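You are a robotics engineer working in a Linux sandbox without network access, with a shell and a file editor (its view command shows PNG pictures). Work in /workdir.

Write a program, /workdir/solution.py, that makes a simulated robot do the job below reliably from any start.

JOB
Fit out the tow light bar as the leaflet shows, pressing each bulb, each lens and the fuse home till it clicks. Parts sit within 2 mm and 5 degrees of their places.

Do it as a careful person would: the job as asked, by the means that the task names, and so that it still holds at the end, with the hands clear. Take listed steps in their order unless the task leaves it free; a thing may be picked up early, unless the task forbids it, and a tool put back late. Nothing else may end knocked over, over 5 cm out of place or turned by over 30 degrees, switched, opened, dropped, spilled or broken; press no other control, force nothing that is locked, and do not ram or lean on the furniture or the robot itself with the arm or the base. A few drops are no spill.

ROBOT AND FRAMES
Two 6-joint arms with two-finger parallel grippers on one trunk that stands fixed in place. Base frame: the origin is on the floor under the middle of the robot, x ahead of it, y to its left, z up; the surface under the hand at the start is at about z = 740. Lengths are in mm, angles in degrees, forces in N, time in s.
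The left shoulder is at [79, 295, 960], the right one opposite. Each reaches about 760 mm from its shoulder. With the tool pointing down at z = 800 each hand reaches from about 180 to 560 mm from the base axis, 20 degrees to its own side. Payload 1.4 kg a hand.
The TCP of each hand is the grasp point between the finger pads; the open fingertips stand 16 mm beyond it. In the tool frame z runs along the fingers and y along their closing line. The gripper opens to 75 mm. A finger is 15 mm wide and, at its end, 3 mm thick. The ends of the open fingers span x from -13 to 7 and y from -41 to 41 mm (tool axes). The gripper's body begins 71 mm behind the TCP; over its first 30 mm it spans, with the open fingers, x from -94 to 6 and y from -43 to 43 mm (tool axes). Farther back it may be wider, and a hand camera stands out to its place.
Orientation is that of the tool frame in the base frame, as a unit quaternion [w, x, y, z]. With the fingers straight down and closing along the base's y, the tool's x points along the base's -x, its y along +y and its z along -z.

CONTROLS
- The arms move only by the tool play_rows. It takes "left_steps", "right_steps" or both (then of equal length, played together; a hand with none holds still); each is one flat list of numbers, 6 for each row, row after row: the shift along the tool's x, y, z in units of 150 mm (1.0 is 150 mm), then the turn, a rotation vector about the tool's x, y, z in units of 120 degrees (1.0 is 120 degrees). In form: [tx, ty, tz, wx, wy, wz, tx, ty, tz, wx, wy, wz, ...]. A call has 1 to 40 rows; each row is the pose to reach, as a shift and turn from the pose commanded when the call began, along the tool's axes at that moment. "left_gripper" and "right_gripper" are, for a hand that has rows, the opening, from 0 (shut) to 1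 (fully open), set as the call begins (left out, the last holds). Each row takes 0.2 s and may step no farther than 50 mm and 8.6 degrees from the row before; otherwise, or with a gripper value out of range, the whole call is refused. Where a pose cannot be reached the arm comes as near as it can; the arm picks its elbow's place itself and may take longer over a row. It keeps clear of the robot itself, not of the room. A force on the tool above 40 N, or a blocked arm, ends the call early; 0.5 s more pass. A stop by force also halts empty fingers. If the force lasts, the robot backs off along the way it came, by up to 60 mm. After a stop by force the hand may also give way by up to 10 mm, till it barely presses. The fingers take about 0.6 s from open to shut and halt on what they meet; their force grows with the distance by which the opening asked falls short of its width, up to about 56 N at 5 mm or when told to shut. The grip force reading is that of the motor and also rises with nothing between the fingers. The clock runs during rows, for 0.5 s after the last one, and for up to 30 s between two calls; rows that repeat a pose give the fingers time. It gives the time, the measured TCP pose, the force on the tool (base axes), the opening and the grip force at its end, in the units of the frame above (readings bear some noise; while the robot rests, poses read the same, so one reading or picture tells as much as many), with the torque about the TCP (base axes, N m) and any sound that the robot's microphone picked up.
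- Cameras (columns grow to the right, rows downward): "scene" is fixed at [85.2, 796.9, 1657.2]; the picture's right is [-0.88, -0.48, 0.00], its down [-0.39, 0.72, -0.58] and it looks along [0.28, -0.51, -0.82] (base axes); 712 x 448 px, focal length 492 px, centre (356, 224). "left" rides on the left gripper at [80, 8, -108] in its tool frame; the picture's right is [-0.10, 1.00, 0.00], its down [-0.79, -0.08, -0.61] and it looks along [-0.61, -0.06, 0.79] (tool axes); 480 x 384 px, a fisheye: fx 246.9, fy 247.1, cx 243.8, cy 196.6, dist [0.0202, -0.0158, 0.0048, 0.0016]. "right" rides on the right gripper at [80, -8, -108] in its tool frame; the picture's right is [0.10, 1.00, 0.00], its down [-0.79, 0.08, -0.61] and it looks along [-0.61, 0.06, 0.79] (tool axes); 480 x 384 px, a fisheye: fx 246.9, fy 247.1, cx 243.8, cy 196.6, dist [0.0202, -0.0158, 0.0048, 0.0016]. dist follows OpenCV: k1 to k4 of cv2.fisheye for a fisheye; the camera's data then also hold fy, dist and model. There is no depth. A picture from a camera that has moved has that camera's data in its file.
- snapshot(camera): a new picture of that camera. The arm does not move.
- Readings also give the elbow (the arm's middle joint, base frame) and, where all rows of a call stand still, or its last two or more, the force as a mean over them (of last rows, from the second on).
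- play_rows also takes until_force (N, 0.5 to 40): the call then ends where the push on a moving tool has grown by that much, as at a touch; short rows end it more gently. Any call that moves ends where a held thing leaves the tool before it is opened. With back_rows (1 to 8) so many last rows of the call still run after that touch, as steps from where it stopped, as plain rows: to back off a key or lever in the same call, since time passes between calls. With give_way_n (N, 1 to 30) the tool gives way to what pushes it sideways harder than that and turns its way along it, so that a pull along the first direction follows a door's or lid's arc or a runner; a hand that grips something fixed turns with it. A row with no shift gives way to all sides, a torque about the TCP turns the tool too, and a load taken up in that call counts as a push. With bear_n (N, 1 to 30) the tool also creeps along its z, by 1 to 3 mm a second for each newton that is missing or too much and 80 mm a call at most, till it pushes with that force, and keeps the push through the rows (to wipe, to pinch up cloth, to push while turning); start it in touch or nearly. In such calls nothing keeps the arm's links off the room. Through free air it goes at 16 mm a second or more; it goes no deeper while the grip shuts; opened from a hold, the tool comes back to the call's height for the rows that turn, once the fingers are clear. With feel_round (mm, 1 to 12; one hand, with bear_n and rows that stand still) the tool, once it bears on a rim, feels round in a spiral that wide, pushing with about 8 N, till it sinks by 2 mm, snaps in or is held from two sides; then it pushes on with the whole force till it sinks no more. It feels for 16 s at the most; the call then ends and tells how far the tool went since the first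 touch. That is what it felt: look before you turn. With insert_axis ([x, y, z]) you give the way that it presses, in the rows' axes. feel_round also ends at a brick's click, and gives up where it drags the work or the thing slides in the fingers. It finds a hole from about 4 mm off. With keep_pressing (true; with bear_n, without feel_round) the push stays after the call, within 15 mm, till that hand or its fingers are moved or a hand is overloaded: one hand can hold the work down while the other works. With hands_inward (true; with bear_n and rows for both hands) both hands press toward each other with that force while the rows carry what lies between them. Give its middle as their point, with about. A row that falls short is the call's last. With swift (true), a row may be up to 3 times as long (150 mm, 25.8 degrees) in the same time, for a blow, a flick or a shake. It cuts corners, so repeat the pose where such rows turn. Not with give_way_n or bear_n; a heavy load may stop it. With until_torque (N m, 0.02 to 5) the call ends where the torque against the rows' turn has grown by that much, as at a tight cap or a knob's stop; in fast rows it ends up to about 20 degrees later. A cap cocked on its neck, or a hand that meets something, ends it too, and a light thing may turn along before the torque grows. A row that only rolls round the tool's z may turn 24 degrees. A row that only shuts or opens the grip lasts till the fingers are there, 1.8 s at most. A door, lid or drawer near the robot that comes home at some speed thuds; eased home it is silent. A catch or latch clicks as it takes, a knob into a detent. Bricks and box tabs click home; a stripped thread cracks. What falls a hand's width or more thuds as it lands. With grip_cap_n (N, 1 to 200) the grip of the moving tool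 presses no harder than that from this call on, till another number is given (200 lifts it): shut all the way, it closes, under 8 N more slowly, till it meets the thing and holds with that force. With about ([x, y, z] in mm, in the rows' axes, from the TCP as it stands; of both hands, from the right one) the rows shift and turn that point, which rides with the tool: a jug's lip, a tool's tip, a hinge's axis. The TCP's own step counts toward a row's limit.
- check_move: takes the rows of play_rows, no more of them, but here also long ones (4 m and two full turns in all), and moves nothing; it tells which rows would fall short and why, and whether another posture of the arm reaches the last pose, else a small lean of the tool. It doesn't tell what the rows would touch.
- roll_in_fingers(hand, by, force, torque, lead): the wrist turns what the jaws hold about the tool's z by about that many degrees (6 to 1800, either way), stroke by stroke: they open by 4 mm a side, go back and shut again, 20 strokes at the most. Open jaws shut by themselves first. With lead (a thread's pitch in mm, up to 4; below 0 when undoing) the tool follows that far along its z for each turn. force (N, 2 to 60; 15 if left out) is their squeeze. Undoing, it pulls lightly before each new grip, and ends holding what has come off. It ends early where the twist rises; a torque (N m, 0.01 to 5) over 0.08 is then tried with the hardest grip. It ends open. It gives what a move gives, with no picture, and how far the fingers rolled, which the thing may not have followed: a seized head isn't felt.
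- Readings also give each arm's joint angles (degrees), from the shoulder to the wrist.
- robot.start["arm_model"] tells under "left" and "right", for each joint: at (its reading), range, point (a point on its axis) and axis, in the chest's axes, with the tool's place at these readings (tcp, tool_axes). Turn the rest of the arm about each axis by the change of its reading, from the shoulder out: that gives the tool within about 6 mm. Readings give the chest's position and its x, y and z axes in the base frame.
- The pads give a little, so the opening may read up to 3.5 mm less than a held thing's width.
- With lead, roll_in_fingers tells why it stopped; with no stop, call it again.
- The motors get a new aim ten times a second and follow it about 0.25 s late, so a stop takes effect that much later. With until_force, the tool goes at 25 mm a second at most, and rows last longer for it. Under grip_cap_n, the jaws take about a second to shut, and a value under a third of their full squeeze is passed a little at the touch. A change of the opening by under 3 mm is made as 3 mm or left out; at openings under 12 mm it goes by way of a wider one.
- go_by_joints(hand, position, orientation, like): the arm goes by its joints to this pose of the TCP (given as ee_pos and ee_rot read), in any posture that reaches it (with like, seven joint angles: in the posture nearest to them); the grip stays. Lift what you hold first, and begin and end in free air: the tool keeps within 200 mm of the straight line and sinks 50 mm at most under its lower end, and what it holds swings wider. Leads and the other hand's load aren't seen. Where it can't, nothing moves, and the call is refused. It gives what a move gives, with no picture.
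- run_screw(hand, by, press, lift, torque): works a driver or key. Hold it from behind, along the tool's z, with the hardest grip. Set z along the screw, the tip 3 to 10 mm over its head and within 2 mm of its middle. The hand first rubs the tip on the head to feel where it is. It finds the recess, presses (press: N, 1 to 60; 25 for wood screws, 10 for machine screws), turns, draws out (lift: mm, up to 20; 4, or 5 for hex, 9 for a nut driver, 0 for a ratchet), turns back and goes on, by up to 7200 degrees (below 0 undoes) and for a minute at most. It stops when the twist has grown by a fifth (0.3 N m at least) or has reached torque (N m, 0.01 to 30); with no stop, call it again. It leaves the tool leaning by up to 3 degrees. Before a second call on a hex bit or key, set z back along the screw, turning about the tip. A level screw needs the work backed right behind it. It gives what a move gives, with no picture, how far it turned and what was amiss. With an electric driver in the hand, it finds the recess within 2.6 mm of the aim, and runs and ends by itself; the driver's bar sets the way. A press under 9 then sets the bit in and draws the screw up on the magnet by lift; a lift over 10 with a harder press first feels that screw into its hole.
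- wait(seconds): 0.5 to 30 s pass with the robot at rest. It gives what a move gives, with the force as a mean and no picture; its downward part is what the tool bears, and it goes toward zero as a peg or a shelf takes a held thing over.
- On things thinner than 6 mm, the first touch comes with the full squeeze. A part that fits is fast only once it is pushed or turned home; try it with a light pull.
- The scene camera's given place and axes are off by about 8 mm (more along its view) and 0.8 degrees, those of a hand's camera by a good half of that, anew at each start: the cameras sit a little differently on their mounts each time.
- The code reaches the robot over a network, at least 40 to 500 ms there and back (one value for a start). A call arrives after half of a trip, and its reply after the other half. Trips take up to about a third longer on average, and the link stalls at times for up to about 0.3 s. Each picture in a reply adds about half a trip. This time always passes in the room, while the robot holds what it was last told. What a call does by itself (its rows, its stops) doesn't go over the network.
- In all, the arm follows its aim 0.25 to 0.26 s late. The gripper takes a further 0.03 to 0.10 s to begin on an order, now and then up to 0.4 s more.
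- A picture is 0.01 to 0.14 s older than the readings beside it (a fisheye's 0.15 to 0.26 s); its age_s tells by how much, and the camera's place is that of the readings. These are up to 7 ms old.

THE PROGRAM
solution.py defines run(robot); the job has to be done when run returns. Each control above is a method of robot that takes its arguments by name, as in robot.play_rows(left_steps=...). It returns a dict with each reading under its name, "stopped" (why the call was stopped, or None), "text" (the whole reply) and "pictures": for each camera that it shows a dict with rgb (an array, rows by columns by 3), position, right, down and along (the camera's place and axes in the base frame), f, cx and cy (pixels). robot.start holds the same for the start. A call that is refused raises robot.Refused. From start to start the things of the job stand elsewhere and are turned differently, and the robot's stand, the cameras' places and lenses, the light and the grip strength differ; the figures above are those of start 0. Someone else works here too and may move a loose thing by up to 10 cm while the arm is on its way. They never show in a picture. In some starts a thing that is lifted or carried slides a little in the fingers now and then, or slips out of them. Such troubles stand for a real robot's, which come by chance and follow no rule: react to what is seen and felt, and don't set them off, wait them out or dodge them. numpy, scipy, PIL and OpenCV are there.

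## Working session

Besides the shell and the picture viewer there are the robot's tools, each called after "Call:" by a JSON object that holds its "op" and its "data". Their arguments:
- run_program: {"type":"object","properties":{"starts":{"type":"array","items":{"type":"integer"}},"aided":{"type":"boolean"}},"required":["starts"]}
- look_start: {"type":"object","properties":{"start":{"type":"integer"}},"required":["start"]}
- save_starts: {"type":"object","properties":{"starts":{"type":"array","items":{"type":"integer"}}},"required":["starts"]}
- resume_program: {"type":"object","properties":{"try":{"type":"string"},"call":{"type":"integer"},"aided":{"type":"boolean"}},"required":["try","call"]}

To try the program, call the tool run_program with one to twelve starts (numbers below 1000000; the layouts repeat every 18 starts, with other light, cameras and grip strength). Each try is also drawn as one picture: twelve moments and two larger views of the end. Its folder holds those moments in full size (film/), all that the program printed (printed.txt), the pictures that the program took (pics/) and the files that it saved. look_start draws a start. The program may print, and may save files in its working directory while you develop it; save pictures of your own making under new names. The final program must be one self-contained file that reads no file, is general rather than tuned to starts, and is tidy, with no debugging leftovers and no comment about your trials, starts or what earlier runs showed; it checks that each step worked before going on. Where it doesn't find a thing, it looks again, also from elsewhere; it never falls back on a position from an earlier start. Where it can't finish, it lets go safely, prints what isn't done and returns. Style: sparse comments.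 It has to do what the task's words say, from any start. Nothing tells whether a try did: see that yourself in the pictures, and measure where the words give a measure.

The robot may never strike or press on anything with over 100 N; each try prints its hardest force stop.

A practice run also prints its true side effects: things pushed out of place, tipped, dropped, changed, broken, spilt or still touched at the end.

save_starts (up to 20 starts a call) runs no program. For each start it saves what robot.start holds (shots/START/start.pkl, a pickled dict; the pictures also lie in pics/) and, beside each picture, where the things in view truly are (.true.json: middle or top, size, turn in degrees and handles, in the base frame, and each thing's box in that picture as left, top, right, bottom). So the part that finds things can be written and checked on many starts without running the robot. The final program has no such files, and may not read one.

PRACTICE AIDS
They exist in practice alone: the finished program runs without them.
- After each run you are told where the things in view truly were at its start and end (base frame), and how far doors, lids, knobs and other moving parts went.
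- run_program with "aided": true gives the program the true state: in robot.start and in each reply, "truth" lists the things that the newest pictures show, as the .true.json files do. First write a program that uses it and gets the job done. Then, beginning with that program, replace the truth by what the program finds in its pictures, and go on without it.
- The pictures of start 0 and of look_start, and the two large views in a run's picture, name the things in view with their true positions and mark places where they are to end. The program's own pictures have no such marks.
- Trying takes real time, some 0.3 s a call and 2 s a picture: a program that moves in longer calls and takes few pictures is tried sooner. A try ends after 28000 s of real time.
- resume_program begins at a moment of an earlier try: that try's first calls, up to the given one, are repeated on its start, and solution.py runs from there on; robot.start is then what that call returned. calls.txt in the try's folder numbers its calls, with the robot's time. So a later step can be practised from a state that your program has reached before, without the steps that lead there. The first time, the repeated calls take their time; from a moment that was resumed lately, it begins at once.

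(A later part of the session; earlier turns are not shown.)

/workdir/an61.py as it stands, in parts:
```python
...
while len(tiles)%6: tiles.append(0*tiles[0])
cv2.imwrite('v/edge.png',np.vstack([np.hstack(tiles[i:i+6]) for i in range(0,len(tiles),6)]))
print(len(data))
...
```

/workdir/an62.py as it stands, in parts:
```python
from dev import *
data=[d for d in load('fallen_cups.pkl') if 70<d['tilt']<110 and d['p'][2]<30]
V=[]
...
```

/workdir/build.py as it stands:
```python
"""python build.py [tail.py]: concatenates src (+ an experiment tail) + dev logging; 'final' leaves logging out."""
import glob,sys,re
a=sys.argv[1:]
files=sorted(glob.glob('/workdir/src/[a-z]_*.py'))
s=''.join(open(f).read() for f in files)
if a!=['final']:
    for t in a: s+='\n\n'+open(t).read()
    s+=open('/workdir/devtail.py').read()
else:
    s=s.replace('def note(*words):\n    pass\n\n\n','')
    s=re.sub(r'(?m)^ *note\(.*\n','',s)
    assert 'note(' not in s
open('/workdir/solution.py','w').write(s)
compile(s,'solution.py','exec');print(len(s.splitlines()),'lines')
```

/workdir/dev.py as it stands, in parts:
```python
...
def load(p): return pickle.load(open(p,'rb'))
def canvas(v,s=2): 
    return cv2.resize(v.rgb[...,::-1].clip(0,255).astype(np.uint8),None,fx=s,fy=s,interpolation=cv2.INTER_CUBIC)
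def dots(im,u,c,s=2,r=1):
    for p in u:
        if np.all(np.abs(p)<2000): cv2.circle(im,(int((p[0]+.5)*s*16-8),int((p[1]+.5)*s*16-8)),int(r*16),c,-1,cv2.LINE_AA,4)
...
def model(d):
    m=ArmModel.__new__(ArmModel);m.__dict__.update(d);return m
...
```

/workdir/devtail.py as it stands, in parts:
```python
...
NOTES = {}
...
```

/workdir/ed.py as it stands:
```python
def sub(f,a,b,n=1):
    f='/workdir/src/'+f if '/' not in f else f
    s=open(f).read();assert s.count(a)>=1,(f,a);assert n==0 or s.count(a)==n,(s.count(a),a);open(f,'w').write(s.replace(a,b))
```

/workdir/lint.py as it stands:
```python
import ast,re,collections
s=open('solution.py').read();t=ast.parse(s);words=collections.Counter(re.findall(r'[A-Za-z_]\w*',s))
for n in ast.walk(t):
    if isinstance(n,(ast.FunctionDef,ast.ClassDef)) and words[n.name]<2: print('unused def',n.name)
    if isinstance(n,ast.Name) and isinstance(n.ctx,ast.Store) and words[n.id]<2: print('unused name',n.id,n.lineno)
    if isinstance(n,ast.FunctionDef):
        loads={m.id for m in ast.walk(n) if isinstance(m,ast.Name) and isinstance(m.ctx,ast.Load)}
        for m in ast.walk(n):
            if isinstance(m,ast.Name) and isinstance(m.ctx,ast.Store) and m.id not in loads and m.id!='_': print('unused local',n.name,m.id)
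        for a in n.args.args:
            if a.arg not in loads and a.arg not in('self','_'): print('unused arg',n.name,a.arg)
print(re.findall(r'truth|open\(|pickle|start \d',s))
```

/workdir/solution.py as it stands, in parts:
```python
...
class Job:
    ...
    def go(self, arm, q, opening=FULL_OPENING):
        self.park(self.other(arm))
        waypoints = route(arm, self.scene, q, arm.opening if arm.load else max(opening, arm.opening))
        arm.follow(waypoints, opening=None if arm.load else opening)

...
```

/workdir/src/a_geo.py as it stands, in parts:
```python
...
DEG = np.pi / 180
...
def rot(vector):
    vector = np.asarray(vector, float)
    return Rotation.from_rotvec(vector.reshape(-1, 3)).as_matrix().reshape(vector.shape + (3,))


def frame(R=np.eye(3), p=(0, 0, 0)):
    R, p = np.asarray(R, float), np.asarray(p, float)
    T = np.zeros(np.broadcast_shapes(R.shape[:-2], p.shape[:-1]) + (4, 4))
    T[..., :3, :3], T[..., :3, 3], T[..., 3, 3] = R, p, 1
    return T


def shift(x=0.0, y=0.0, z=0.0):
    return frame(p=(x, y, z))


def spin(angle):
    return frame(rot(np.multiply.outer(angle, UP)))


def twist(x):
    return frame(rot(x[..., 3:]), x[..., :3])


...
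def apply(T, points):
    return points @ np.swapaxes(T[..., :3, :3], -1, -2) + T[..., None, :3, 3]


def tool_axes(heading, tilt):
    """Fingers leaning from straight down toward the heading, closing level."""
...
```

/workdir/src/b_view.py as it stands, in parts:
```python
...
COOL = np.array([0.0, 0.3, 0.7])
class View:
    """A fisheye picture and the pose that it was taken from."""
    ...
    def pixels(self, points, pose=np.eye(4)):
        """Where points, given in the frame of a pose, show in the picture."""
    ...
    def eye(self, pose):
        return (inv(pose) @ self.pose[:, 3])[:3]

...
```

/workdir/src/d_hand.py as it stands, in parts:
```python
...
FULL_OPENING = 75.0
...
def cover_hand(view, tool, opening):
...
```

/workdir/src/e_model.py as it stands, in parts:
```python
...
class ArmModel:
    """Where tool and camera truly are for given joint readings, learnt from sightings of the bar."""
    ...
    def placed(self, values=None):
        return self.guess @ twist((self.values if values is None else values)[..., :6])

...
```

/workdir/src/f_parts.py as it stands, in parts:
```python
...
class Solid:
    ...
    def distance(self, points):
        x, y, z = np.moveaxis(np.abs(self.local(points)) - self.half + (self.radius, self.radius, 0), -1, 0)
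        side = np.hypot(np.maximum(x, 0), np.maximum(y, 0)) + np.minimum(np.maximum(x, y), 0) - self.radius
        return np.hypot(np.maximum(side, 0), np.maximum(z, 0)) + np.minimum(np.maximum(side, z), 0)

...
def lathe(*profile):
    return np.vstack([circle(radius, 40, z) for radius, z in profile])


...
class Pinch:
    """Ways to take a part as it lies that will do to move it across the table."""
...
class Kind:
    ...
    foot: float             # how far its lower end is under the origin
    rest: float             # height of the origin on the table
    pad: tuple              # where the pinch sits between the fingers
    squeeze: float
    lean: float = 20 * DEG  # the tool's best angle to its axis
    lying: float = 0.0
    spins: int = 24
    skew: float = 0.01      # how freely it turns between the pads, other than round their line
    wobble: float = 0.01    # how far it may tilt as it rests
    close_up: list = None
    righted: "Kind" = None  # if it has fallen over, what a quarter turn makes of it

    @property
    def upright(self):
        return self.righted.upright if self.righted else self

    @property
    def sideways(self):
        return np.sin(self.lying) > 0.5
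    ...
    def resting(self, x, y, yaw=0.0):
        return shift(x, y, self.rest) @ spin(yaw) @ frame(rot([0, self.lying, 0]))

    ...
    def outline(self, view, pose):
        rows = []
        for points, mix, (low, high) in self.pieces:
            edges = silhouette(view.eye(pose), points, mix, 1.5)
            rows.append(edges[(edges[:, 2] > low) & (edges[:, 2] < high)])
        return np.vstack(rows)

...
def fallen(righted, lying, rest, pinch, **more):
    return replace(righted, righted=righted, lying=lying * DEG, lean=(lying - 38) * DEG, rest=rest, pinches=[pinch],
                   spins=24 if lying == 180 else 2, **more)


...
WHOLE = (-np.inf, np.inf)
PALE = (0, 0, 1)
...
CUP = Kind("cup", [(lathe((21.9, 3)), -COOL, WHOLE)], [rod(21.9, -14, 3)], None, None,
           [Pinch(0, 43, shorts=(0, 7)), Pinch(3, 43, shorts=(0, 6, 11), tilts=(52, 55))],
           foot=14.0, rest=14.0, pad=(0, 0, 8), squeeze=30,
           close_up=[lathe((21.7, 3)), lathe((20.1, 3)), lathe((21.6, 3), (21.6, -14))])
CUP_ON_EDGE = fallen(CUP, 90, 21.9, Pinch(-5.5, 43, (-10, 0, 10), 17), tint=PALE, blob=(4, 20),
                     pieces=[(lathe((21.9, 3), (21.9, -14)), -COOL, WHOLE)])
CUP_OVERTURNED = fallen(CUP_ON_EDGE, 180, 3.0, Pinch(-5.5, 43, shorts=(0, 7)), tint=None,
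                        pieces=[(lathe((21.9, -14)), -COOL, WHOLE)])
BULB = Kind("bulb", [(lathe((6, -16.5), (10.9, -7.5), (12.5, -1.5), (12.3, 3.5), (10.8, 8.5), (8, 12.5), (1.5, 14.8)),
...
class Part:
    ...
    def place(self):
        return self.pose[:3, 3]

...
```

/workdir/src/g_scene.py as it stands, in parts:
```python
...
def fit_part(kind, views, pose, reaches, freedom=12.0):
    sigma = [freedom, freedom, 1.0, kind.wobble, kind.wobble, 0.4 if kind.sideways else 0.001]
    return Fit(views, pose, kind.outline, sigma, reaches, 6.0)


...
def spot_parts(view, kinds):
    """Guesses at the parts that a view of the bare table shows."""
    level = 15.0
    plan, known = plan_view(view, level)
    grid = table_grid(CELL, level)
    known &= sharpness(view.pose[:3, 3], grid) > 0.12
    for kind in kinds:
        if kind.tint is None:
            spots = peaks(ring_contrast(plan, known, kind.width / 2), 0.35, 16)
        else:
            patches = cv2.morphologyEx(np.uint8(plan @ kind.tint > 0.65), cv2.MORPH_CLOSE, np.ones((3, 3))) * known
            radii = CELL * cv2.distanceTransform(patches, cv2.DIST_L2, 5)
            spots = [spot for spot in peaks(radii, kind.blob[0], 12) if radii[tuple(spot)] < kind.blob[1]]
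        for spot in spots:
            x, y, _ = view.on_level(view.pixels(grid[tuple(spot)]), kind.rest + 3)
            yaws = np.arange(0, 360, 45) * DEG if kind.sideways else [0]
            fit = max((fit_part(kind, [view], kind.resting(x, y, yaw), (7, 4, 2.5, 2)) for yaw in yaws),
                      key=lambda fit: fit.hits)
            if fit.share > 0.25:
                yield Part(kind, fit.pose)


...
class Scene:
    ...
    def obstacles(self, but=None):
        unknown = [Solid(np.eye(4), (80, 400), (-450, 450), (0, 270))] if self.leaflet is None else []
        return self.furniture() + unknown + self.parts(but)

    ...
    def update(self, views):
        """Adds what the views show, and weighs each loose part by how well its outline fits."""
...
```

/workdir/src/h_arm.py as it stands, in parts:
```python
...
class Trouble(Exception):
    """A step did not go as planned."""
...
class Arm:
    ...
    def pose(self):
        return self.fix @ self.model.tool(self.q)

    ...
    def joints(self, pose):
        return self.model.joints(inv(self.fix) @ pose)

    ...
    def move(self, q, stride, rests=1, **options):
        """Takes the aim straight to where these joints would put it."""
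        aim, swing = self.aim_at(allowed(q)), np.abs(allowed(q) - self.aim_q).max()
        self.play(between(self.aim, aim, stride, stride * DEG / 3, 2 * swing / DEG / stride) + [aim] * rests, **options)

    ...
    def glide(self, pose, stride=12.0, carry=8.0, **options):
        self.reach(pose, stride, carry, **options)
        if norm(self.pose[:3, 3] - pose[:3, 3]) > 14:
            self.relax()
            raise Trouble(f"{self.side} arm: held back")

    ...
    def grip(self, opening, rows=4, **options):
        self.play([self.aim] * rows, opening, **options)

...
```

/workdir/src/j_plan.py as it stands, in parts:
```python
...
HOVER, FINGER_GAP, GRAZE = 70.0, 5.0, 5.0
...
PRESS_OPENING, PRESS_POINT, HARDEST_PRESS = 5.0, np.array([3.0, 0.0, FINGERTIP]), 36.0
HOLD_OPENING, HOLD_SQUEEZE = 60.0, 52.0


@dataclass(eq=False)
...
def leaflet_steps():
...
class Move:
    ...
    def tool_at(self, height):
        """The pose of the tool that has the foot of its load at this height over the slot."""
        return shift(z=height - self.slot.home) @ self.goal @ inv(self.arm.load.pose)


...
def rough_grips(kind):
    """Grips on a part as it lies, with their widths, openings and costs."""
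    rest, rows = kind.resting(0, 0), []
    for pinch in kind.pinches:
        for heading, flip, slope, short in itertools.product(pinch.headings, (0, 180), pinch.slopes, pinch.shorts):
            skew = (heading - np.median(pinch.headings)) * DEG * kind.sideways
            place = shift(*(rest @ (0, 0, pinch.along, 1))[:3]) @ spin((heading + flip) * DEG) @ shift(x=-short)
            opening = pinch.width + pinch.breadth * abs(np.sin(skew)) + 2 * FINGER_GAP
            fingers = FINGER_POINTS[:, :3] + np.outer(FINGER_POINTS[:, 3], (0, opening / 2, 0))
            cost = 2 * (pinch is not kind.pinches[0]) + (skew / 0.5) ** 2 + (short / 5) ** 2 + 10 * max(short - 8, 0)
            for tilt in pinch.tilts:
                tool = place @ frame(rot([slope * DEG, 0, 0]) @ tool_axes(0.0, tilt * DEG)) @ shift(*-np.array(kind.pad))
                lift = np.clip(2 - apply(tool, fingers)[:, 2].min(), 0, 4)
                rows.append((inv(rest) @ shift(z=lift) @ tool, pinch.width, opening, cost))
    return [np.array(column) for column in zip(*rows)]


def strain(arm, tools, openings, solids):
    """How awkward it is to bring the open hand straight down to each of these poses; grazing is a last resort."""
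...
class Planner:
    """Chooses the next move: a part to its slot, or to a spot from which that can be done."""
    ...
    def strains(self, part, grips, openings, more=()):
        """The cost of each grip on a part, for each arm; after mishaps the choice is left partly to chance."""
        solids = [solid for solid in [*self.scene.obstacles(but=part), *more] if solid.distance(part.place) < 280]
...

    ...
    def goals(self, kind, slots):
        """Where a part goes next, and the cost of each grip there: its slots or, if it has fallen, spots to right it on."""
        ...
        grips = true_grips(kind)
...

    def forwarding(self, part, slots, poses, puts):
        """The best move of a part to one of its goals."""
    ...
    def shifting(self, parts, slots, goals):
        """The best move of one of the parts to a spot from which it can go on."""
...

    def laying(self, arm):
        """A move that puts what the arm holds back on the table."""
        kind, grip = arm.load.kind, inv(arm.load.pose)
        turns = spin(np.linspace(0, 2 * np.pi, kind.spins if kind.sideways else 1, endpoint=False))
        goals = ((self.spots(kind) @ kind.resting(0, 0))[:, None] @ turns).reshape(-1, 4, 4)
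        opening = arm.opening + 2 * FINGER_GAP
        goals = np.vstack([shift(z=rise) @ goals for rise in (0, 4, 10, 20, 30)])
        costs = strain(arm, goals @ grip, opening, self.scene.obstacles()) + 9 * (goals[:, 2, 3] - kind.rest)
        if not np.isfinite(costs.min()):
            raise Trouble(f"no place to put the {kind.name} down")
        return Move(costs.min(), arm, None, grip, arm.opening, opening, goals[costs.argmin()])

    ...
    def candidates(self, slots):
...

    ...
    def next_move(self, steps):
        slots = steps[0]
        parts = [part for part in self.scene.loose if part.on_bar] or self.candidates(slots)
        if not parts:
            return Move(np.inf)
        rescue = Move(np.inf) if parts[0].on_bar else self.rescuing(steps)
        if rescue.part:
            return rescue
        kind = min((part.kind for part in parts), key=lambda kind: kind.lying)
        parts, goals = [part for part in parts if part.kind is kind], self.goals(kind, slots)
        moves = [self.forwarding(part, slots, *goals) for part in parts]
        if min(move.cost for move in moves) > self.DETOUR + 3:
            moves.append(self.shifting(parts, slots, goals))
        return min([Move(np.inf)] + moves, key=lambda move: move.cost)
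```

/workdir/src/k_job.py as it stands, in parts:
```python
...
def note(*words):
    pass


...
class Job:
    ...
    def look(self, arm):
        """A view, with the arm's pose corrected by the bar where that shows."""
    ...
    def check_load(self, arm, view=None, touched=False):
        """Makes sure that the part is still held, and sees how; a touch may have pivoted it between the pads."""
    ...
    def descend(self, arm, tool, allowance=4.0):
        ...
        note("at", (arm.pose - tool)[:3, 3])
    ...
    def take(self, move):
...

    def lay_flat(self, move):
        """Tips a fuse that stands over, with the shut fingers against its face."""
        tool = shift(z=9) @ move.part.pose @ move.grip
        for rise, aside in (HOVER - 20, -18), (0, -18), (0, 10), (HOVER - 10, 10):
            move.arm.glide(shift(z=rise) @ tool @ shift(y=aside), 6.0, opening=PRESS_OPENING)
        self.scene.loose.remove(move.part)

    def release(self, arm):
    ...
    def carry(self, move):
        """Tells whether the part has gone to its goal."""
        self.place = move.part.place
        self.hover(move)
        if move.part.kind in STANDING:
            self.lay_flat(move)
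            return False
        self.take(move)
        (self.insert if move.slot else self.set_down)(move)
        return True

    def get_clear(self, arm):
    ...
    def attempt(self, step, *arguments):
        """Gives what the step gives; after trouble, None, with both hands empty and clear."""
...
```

```bash
cd /workdir && cat > an63.py <<'E'
from dev import *
data=[d for d in load('fallen_cups.pkl') if 70<d['tilt']<110 and d['p'][2]<30]
cut=float(sys.argv[1])
ring=lathe((21.7,3),(21.7,-14)); kind=replace(CUP_ON_EDGE,pieces=[(ring[ring[:,0]<cut],-COOL,WHOLE)])
tiles=[]
for d in data[::max(1,len(data)//24)][:24]:
    v=View(d['picture'],d['pose']); cover_hand(v,d['tool'],d['opening'])
    best=max((fit_part(kind,[v],shift(*d['p'][:2],21.9)@spin(k*np.pi/8)@frame(rot([0,np.pi/2,0]))@shift(z=5.5),(7,4,2.5,2)) for k in range(8)),key=lambda f:f.hits)
    u=v.pixels(d['p'][None])[0]
    im=canvas(v,4)
    dots(im,v.pixels(kind.outline(v,best.pose)[:,:3],best.pose),(0,255,0),4,1)
    x,y=(u*4).astype(int); pad=cv2.copyMakeBorder(im,120,120,120,120,0)
    t=pad[y:y+240,x:x+240].copy()
    cv2.putText(t,f"{d['run'][-3:]} {d['call']} s{best.share:.2f} y{np.arctan2(*best.pose[1::-1,2])/DEG%180:.0f}",(2,12),0,.45,(0,255,255))
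    tiles.append(t)
while len(tiles)%6: tiles.append(0*tiles[0])
cv2.imwrite('v/edge.png',np.vstack([np.hstack(tiles[i:i+6]) for i in range(0,len(tiles),6)]))
E
python an63.py -14
```

```text
(no output)
```

View /workdir/v/edge.png

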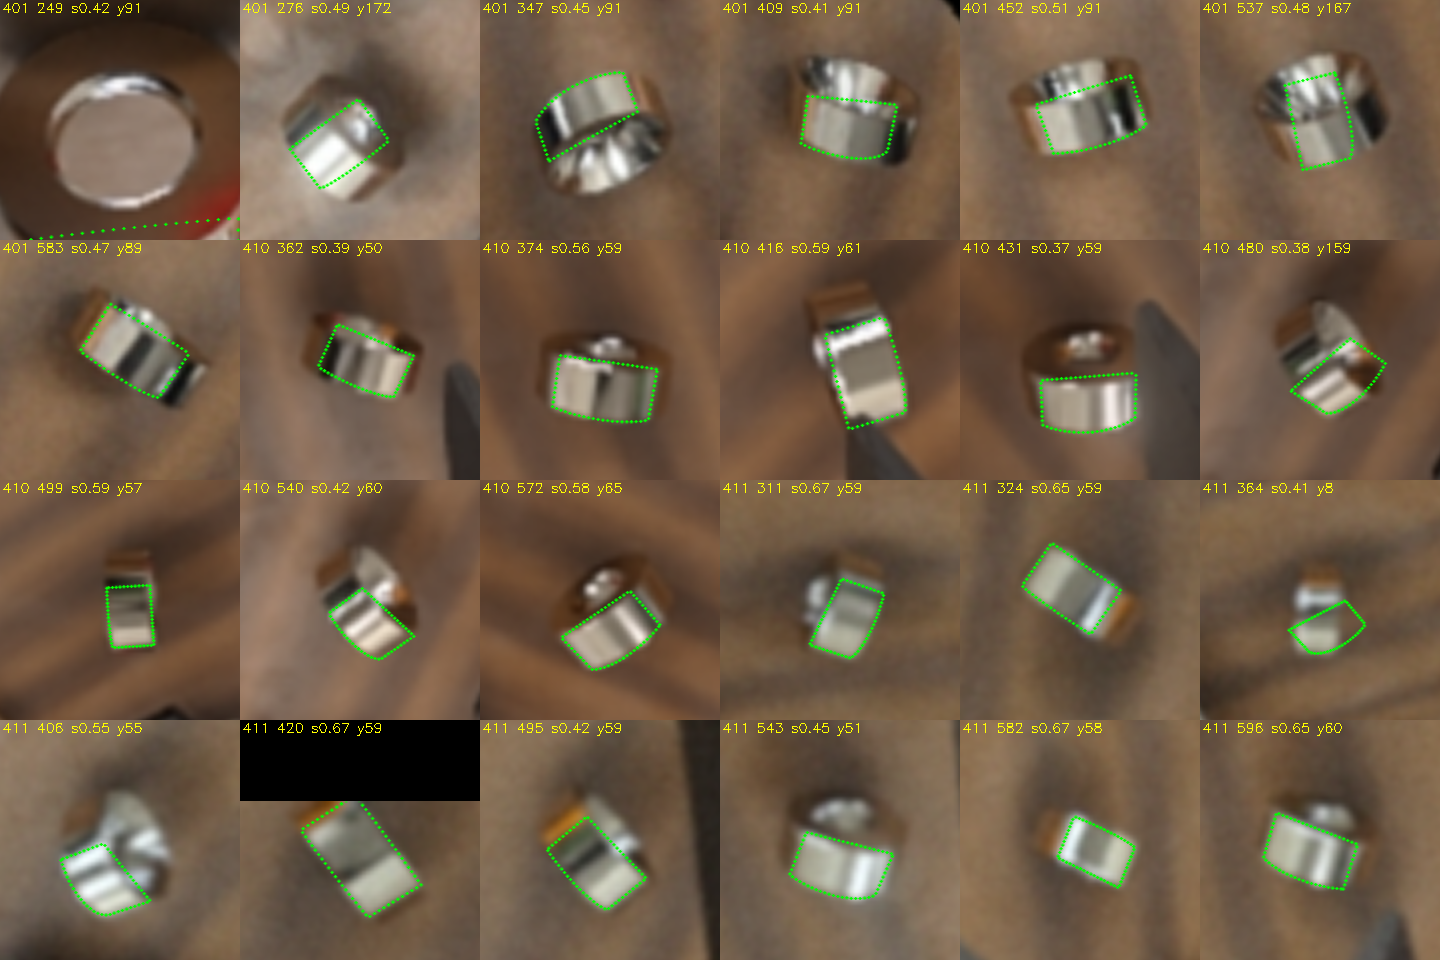

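```bash
cd /workdir && sed -n 1,58p src/a_geo.py && python - <<'E'
from ed import sub
sub('f_parts.py','''    wobble: float = 0.01    # how far it may tilt as it rests
''','''    wobble: float = 0.01    # how far it may tilt as it rests
    sheen: float = 3.0      # how far above the origin its colour shows
''')
sub('f_parts.py','''Pinch(3, 43, shorts=(0, 6, 11), tilts=(52, 55))''','''Pinch(3, 43, shorts=(0, 6), tilts=(52, 55))''')
sub('f_parts.py','''CUP_ON_EDGE = fallen(CUP, 90, 21.9, Pinch(-5.5, 43, (-10, 0, 10), 17), tint=PALE, blob=(4, 20),
                     pieces=[(lathe((21.9, 3), (21.9, -14)), -COOL, WHOLE)])
CUP_OVERTURNED = fallen(CUP_ON_EDGE, 180, 3.0, Pinch(-5.5, 43, shorts=(0, 7)), tint=None,
''','''CUP_WALL = lathe((21.7, 3), (21.7, -14))    # on its edge, all but the top of it mirrors the wood
CUP_ON_EDGE = fallen(CUP, 90, 21.9, Pinch(-5.5, 43, (-10, 0, 10), 17), tint=PALE, blob=(4, 20), sheen=18,
                     pieces=[(CUP_WALL[CUP_WALL[:, 0] < -14], -COOL, WHOLE)])
CUP_OVERTURNED = fallen(CUP_ON_EDGE, 180, 3.0, Pinch(-5.5, 43, shorts=(0, 7)), tint=None, sheen=3,
''')
sub('g_scene.py','kind.rest + 3)','kind.rest + kind.sheen)')
sub('j_plan.py',''' + (short / 5) ** 2 + 10 * max(short - 8, 0)''',''' + (short / 5) ** 2''')
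sub('j_plan.py','''HOLD_OPENING, HOLD_SQUEEZE = 60.0, 52.0
''','''HOLD_OPENING, HOLD_SQUEEZE = 60.0, 52.0
DRAG = 50.0
''')
sub('j_plan.py','''    def laying(self, arm):
''','''    def dragging(self, cup):
        """A move that draws a far cup nearer, with the shut fingertips inside it."""
        leaning = frame(tool_axes(0.0, np.arange(44, 57, 4) * DEG), (-6, 0, -2))[:, None]
        hooks = (leaning @ spin(np.arange(-44, 45, 22) * DEG) @ shift(*-PRESS_POINT)).reshape(-1, 4, 4)
        moves, solids = [Move(np.inf)], self.scene.obstacles(but=cup)
        for heading in np.arange(-80, 81, 10) * DEG:
            start = shift(*cup.place) @ spin(heading)
            way = apply(start, np.outer(np.linspace(0, DRAG, 6), (-1, 0, 0)))
            if min(solid.distance(way).min() for solid in solids) > CUP.width / 2 + 2:
                costs = sum(self.strains(cup, inv(cup.pose) @ start @ shift(-back) @ hooks, PRESS_OPENING) for back in (0, DRAG))
                arm, n = np.unravel_index(np.argmin(costs), costs.shape)
                moves.append(Move(costs.min() / 2 + 2 * self.DETOUR, self.arms[arm], cup, inv(cup.pose) @ start @ hooks[n],
                                  0.0, PRESS_OPENING, shift(*way[-1] - way[0]) @ cup.pose))
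        return min(moves, key=lambda move: move.cost)

    def laying(self, arm):
''')
sub('j_plan.py','''            moves.append(self.shifting(parts, slots, goals))
''','''            moves.append(self.shifting(parts, slots, goals))
            moves += [self.dragging(part) for part in parts if kind is CUP and part.place[0] > 0 and not part.on_bar]
''')
sub('k_job.py','''    def lay_flat(self, move):
        """Tips a fuse that stands over, with the shut fingers against its face."""
        tool = shift(z=9) @ move.part.pose @ move.grip
        for rise, aside in (HOVER - 20, -18), (0, -18), (0, 10), (HOVER - 10, 10):
            move.arm.glide(shift(z=rise) @ tool @ shift(y=aside), 6.0, opening=PRESS_OPENING)
        self.scene.loose.remove(move.part)
''','''    def stroke(self, arm, start, end):
        """Brings the shut fingers down, along and up again."""
        arm.glide(shift(z=HOVER - 20) @ start, opening=PRESS_OPENING)
        self.descend(arm, start, 6.5)
        arm.glide(end, 4.0)
        arm.rise(HOVER - 10)

    def lay_flat(self, move):
        """Tips a fuse that stands over, by a push against its face."""
        tool = shift(z=9) @ move.part.pose @ move.grip
        self.stroke(move.arm, tool @ shift(y=-18), tool @ shift(y=10))
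        self.scene.loose.remove(move.part)

    def drag(self, move):
        self.stroke(move.arm, move.part.pose @ move.grip, move.goal @ move.grip)
        move.arm.grip(FULL_OPENING)
        self.scene.update([self.look(move.arm)])
''')
sub('k_job.py','''        self.take(move)
        (self.insert if move.slot else self.set_down)(move)
        return True
''','''        if move.width:
            self.take(move)
            (self.insert if move.slot else self.set_down)(move)
        else:
            self.drag(move)
        return True
''')
E
cat t16.py; ls t2*.py; cat t22.py
```

```text
"""Fits out the tow light bar: reflector cups, bulbs, lenses, fuse.

Lengths are in mm. Things are placed in the bar's frame: origin on the table
under the middle socket, x away from the robot, y to the left, z up.
"""
import copy
import itertools
import re
from dataclasses import dataclass, replace

import cv2
import numpy as np
from numpy.linalg import inv, norm
from scipy.spatial.transform import Rotation

DEG = np.pi / 180
UP = np.array([0.0, 0.0, 1.0])
TABLE_Z = 740.0


# ---------------------------------------------------------------- geometry

def unit(v):
    return v / (norm(v, axis=-1, keepdims=True) + 1e-12)


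def dot(a, b):
    return np.sum(a * b, axis=-1)


def wrap(angle):
    return (angle + np.pi) % (2 * np.pi) - np.pi


def rot(vector):
    vector = np.asarray(vector, float)
    return Rotation.from_rotvec(vector.reshape(-1, 3)).as_matrix().reshape(vector.shape + (3,))


def frame(R=np.eye(3), p=(0, 0, 0)):
    R, p = np.asarray(R, float), np.asarray(p, float)
    T = np.zeros(np.broadcast_shapes(R.shape[:-2], p.shape[:-1]) + (4, 4))
    T[..., :3, :3], T[..., :3, 3], T[..., 3, 3] = R, p, 1
    return T


def shift(x=0.0, y=0.0, z=0.0):
    return frame(p=(x, y, z))


def spin(angle):
    return frame(rot(np.multiply.outer(angle, UP)))


def twist(x):
    return frame(rot(x[..., 3:]), x[..., :3])


from dev import *
M=load('maps.pkl');K={k.name:k for k in KINDS}
def setup(r):
    N=load(f'runs/{r}/notes.pkl');rack,leaf,base,parts=M[r];arms=[]
    for side in('left','right'):
        a=Arm.__new__(Arm);a.side=side;a.load=None;a.model=model(N['models'][side]);arms.append(a)
    sc=Scene(base);sc.rack,sc.leaflet=rack,leaf;sc.loose=[Part(K[n],P,b) for n,P,b in parts]
    return arms,sc
if __name__=='__main__':
  for r in M:
    if sys.argv[1:] and r.split('start')[1] not in sys.argv[1:]: continue
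    arms,sc=setup(r);pl=Planner(arms,sc,np.random.default_rng(0));out=[];t=time.time()
    for slots in leaflet_steps():
        for n in range(14):
            if not slots: break
            m=pl.next_move(slots)
            if not np.isfinite(m.cost): out.append(f'STUCK {slots[0].kind.name} {[p.place.round() for p in sc.loose if p.kind is slots[0].kind]}');break
            lean=np.arccos(-(m.part.pose@m.grip)[2,2])/DEG
            out.append(f"{m.part.kind.name[0]}{m.arm.side[0].upper()}{'' if m.slot else '>'}{m.cost:.0f}/{lean:.0f}"+(f'@{m.part.place[:2].round()}' if m.cost>22 else ''))
            m.part.pose=m.goal
            if m.slot: slots.remove(m.slot);sc.loose.remove(m.part);sc.fitted.append(m.part)
    print(r,round(time.time()-t),' '.join(out))
t2.py
t20.py
t21.py
t22.py
from t17 import *
import dev
SC=scenes()
for n in sorted(SC):
    arms,sc=SC[n]();steps=leaflet_steps();sc.loose=[]
    sc.fitted=[Part(s.kind,s.pose) for ss in steps for s in ss]
    dev.note=lambda *w:print(n,sc.robot_base[:2,3].round(),*w)
    try: Planner(arms,sc,np.random.default_rng(0)).pressing(sc.fitted[-1],arms[1])
    except Trouble as t: print(n,t)
```

```bash
cd /workdir && python - <<'E'
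from ed import sub
sub('j_plan.py','''            way = apply(start, np.outer(np.linspace(0, DRAG, 6), (-1, 0, 0)))
            if min(solid.distance(way).min() for solid in solids) > CUP.width / 2 + 2:
                costs = sum(self.strains(cup, inv(cup.pose) @ start @ shift(-back) @ hooks, PRESS_OPENING) for back in (0, DRAG))
                arm, n = np.unravel_index(np.argmin(costs), costs.shape)
                moves.append(Move(costs.min() / 2 + 2 * self.DETOUR, self.arms[arm], cup, inv(cup.pose) @ start @ hooks[n],
                                  0.0, PRESS_OPENING, shift(*way[-1] - way[0]) @ cup.pose))
''','''            way = np.outer(np.linspace(0.2, 1, 5), -DRAG * start[:3, 0])
            if min(solid.distance(cup.place + way).min() for solid in solids) > CUP.width / 2 + 4:
                grips, moved = inv(cup.pose) @ start @ hooks, Part(CUP, shift(*way[-1]) @ cup.pose)
                costs = (self.strains(cup, grips, PRESS_OPENING)
                         + [strain(arm, moved.pose @ grips, PRESS_OPENING, solids) for arm in self.arms]) / 2
                arm, n = np.unravel_index(np.argmin(costs), costs.shape)
                moves.append(Move(costs.min() + 2 * self.DETOUR, self.arms[arm], cup, grips[n], 0, PRESS_OPENING, moved.pose))
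''')
sub('j_plan.py','''            moves += [self.dragging(part) for part in parts if kind is CUP and part.place[0] > 0 and not part.on_bar]
''','''            moves += [self.dragging(part) for part in parts if kind is CUP and self.is_far(part)]
''')
sub('j_plan.py','''    def dragging(self, cup):
''','''    def is_far(self, part):
        return all(norm((part.pose - arm.model.placed())[:2, 3]) > 665 for arm in self.arms)

    def dragging(self, cup):
''')
sub('k_job.py','''        move.arm.grip(FULL_OPENING)
        self.scene.update([self.look(move.arm)])
''','''        move.part.pose = move.goal
        move.arm.grip(FULL_OPENING)
        self.scene.update([self.look(move.arm)])
''')
E
cat t17.py | head -30; cat > t23.py <<'E'
from dev import *
def setup(run):
    S=load(f'runs/{run}/states.pkl'); st=S[sorted(S)[68]]; arms=[]
    for side in('left','right'):
        a=Arm.__new__(Arm);a.side=side;a.load=None;m=ArmModel.__new__(ArmModel);d=st[side]
        m.base,m.values,m.guess=d['base'],d['values'],d['guess'];m.given_mount=inv(twist(m.values[18:]))@d['mount'];a.model=m;arms.append(a)
    st=S[sorted(S)[75]]
    sc=Scene(st['base']);sc.rack,sc.leaflet=st['rack'],st['leaflet']
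    return arms,sc
for run in sys.argv[1:]:
    arms,sc=setup(run);pl=Planner(arms,sc,np.random.default_rng(0));slots=leaflet_steps()[0][4:]
    sh=apply(sc.robot_base,np.array([[79,295,0.]]))[0]
    print(run,sh,arms[0].model.placed()[:3,3])
    for r in (660,675,686,700,715,725,735,745):
        a=20*DEG;p=Part(CUP,CUP.resting(sh[0]+r*np.cos(a),sh[1]+r*np.sin(a)));sc.loose=[p]
        t=time.time();g=pl.goals(CUP,slots)
        f,s=pl.forwarding(p,slots,*g),pl.shifting([p],slots,g);t1=time.time();d=pl.dragging(p)
        tool=p.pose@d.grip if d.part else np.eye(4)
        print(r,pl.is_far(p),f'fwd {f.cost:.0f} shift {s.cost:.0f} drag {d.cost:.0f}',round(t1-t,1),round(time.time()-t1,1),'tilt',round(np.arccos(-tool[2,2])/DEG),'yz',tool[2,1].round(2),d.part and (d.goal-p.pose)[:2,3], d.part and d.arm.model.joints(tool)/DEG)
E
python t23.py 035_start406 035_start401 035_start410
```

```text
"""offline planner over all known layouts; args: layouts"""
from world import *
import t16
def scenes():
    out={}
    for r in t16.M:
        arms,sc=t16.setup(r)
        for a in arms:
            a.outward=1 if a.side=='left' else -1
        out[int(r.split('start')[1])]=lambda r=r:t16.setup(r)
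    for r in sorted(glob.glob('runs/01[89]_*')+glob.glob('runs/02*_*')):
        n=int(r.split('start')[1])%18
        if n not in out or r[5:8]=='018': out[n]=lambda r=r:rebuild(r[5:])
    return out
def play(arms,sc,verbose=True):
    pl=Planner(arms,sc,np.random.default_rng(0));out=[];steps=leaflet_steps();worst=0
    for n in range(45):
        steps=[s for s in steps if s]
        if not steps: break
        m=pl.next_move(steps)
        if not np.isfinite(m.cost):
            kind=steps[0][0].kind;out.append(f'STUCK {kind.name} {[p.place.round() for p in sc.loose if p.kind is kind]}');steps=steps[1:];continue
        out.append(f"{m.part.kind.name[0]}{m.arm.side[0].upper()}{'' if m.slot else '>'}{m.cost:.0f}"+(f'@{m.part.place[:2].round()}' if m.cost>24 else ''))
        m.part.pose=m.goal
        if m.slot:
            steps[0].remove(m.slot);sc.loose.remove(m.part);sc.fitted.append(m.part)
            if m.part.kind is not CUP:
                m.part.pose=m.slot.pose;a,T=pl.pressing(m.part,m.arm);q=a.model.joints(T);g=20*a.give(q,T[:3,3]+12*T[:3,2])
                out[-1]+=f"p{a.side[0] if a is not m.arm else ''}{np.arccos(-T[2,2])/DEG:.0f}/{norm(g[3:])/DEG:.0f}"
    return out
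035_start406 [-431.76  158.19 -744.65] [-457.15  166.98  216.83]
660 True fwd 3 shift 8 drag 16 1.2 0.2 tilt 52 yz 0.0 [-46.98 -17.1 ] [ 17.27  17.97 -39.61 -18.1    4.21  -0.6 ]
675 True fwd 7 shift 12 drag 16 1.2 0.2 tilt 56 yz 0.0 [-46.98 -17.1 ] [ 17.29  15.75 -38.   -13.47   4.27  -0.5 ]
686 True fwd 14 shift 16 drag 17 1.2 0.2 tilt 56 yz 0.0 [-46.98 -17.1 ] [ 17.32  11.8  -29.73 -17.77   4.24  -0.48]
700 True fwd inf shift inf drag 21 1.1 0.1 tilt 56 yz 0.58 [-49.24  -8.68] [ 16.47   8.79 -25.99 -18.7   -3.35  48.65]
715 True fwd inf shift inf drag inf 1.2 0.1 tilt 180 yz 0.0 None None
725 True fwd inf shift inf drag inf 1.2 0.1 tilt 180 yz 0.0 None None
735 True fwd inf shift inf drag inf 1.2 0.1 tilt 180 yz 0.0 None None
745 True fwd inf shift inf drag inf 1.2 0.1 tilt 180 yz 0.0 None None
035_start401 [-430.27  367.17 -744.11] [-430.28  365.89  213.7 ]
660 False fwd 2 shift 8 drag 16 1.3 0.2 tilt 52 yz 0.0 [-46.98 -17.1 ] [ 20.13  24.63 -51.73  -5.39   0.41  -0.69]
675 True fwd 3 shift 8 drag 16 1.4 0.1 tilt 52 yz 0.0 [-46.98 -17.1 ] [ 20.13  20.68 -43.49  -9.65   0.41  -0.7 ]
686 True fwd 5 shift 11 drag 16 1.3 0.1 tilt 52 yz 0.0 [-46.98 -17.1 ] [ 20.12  17.24 -36.36 -13.33   0.42  -0.7 ]
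700 True fwd inf shift 19 drag 17 1.4 0.1 tilt 56 yz 0.31 [-46.98 -17.1 ] [ 18.36  15.51 -36.49  -7.47   1.82  20.32]
715 True fwd inf shift inf drag 19 1.3 0.1 tilt 56 yz 0.31 [-49.24  -8.68] [ 20.64   9.94 -24.69 -14.21  -8.32  27.25]
725 True fwd inf shift inf drag 23 1.2 0.1 tilt 56 yz -0.58 [-43.3 -25. ] [ 20.98   7.79 -22.19 -14.26   7.95 -49.81]
735 True fwd inf shift inf drag inf 1.2 0.1 tilt 180 yz 0.0 None None
745 True fwd inf shift inf drag inf 1.2 0.1 tilt 180 yz 0.0 None None
035_start410 [-482.35  306.08 -742.52] [-510.11  312.96  217.1 ]
660 True fwd 4 shift 9 drag 16 1.2 0.1 tilt 52 yz 0.0 [-46.98 -17.1 ] [ 18.02  16.8  -37.89 -19.46   2.64  -4.73]
675 True fwd inf shift 12 drag 17 1.2 0.1 tilt 56 yz 0.31 [-46.98 -17.1 ] [ 16.26  14.54 -36.87 -14.25   4.15  16.34]
686 True fwd inf shift 20 drag 18 1.1 0.1 tilt 56 yz 0.31 [-49.24  -8.68] [ 18.58  11.21 -29.81 -18.24  -6.03  23.3 ]
700 True fwd inf shift inf drag 22 1.1 0.1 tilt 56 yz 0.58 [-49.24  -8.68] [ 17.23   7.12 -23.23 -20.63  -4.93  44.51]
715 True fwd inf shift inf drag inf 1.0 0.1 tilt 180 yz 0.0 None None
725 True fwd inf shift inf drag inf 1.1 0.1 tilt 180 yz 0.0 None None
735 True fwd inf shift inf drag inf 1.0 0.1 tilt 180 yz 0.0 None None
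745 True fwd inf shift inf drag inf 1.1 0.1 tilt 180 yz 0.0 None None
```

```bash
cd /workdir && python - <<'E'
from ed import sub
sub('j_plan.py','''moves.append(Move(costs.min() + 2 * self.DETOUR, self.arms[arm], cup, grips[n], 0, PRESS_OPENING, moved.pose))''',
'''moves.append(Move(costs.min() + self.DETOUR + 4, self.arms[arm], cup, grips[n], 0, PRESS_OPENING, moved.pose))''')
sub('j_plan.py','''        leaning = frame(tool_axes(0.0, np.arange(44, 57, 4) * DEG), (-6, 0, -2))[:, None]
        hooks = (leaning @ spin(np.arange(-44, 45, 22) * DEG) @ shift(*-PRESS_POINT)).reshape(-1, 4, 4)
''','')
sub('j_plan.py','start @ hooks,','start @ HOOKS,')
sub('j_plan.py','''DRAG = 50.0
''','''DRAG = 50.0
HOOKS = np.array([frame(tool_axes(0.0, tilt * DEG), (-6, 0, -2)) @ spin(roll * DEG) @ shift(*-PRESS_POINT)
                  for tilt in (44, 48, 52, 56) for roll in (-44, -22, 0, 22, 44)])
''')
E
cat > x13.py <<'E'
# experiment: forced drags of far-ish cups, then the cups are fitted with drops over the bar's near edge
SAB = dict(n=0)
_begin, _insert, _look = Job.begin, Job.insert, Job.look
def look(self, arm):
    view = _look(self, arm)
    NOTES.setdefault('views', []).append((len(ROBOT.log), arm.side, view.pose.copy(), arm.pose.copy(), arm.opening))
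    return view
def begin(self):
    global HOOKS
    _begin(self)
    self.steps = self.steps[:1]
    self.planner.rescuing = lambda steps: Move(np.inf)
    rnd = SAB['rnd'] = np.random.default_rng(int(abs(self.arms[0].robot.start['left_ee_pos'][0] * 10)))
    every, done = HOOKS, 0
    reach = lambda p: min(norm((p.pose - a.model.placed())[:2, 3]) for a in self.arms)
    for cup in sorted(self.planner.candidates(self.steps[0]), key=reach)[::-1]:
        for _ in range(2):
            if cup not in self.scene.loose or done >= 3: break
            roll = rnd.choice([0, 1, 2, 3, 4, 0, 4])
            HOOKS = every[[10 + roll, 15 + roll]]
            move = self.planner.dragging(cup)
            if move.cost > 40: break
            before = cup.place.copy()
            note("DRAG", cup.place, reach(cup), move.arm.side, move.cost, (roll - 2) * 22, np.arccos(-(cup.pose @ move.grip)[2, 2]) / DEG, (move.goal - cup.pose)[:2, 3])
            self.attempt(self.carry, move)
            near = sorted(self.scene.loose, key=lambda p: norm(p.place - move.goal[:3, 3]))[0]
            note("DRAGGED", near.kind.name, near.place - before, near.belief, near is cup)
            cup, done = near, done + 1
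    HOOKS = every
    return True
def insert(self, move):
    arm, slot, rnd = move.arm, move.slot, SAB['rnd']
    SAB['n'] += 1
    if SAB['n'] not in (2, 5):
        return _insert(self, move)
    self.go(arm, arm.model.joints(move.tool_at(slot.home + HOVER)))
    arm.glide(shift(rnd.uniform(-62, -48), rnd.choice([-42, 42]), rnd.uniform(0, 10)) @ move.tool_at(slot.home + HOVER))
    note("TROUBLE", "SABOTAGE", slot.name, arm.foot - slot.place * (1, 1, 0))
    arm.grip(arm.opening + 8, 5)
    arm.grip(0, 6)
    self.check_load(arm)
    raise Trouble("sabotaged")
Job.begin, Job.insert, Job.look = begin, insert, look
E
python build.py x13.py && python lint.py; python t23.py 035_start401 | cut -c1-100
```

```text
2023 lines
unused local run ROBOT
unused def __getattr__
['pickle', 'pickle', 'open(', 'open(', 'pickle', 'open(', 'pickle', 'open(']
035_start401 [-430.27  367.17 -744.11] [-430.28  365.89  213.7 ]
660 False fwd 2 shift 8 drag 12 1.4 0.1 tilt 52 yz 0.0 [-46.98 -17.1 ] [ 20.13  24.63 -51.73  -5.39 
675 True fwd 3 shift 8 drag 12 1.0 0.1 tilt 52 yz 0.0 [-46.98 -17.1 ] [ 20.13  20.68 -43.49  -9.65  
686 True fwd 5 shift 11 drag 12 1.4 0.1 tilt 52 yz 0.0 [-46.98 -17.1 ] [ 20.12  17.24 -36.36 -13.33 
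700 True fwd inf shift 19 drag 13 1.4 0.1 tilt 56 yz 0.31 [-46.98 -17.1 ] [ 18.36  15.51 -36.49  -7.
715 True fwd inf shift inf drag 15 1.4 0.1 tilt 56 yz 0.31 [-49.24  -8.68] [ 20.64   9.94 -24.69 -14
725 True fwd inf shift inf drag 19 1.5 0.1 tilt 56 yz -0.58 [-43.3 -25. ] [ 20.98   7.79 -22.19 -14.
735 True fwd inf shift inf drag inf 1.5 0.1 tilt 180 yz 0.0 None None
745 True fwd inf shift inf drag inf 1.5 0.1 tilt 180 yz 0.0 None None
```

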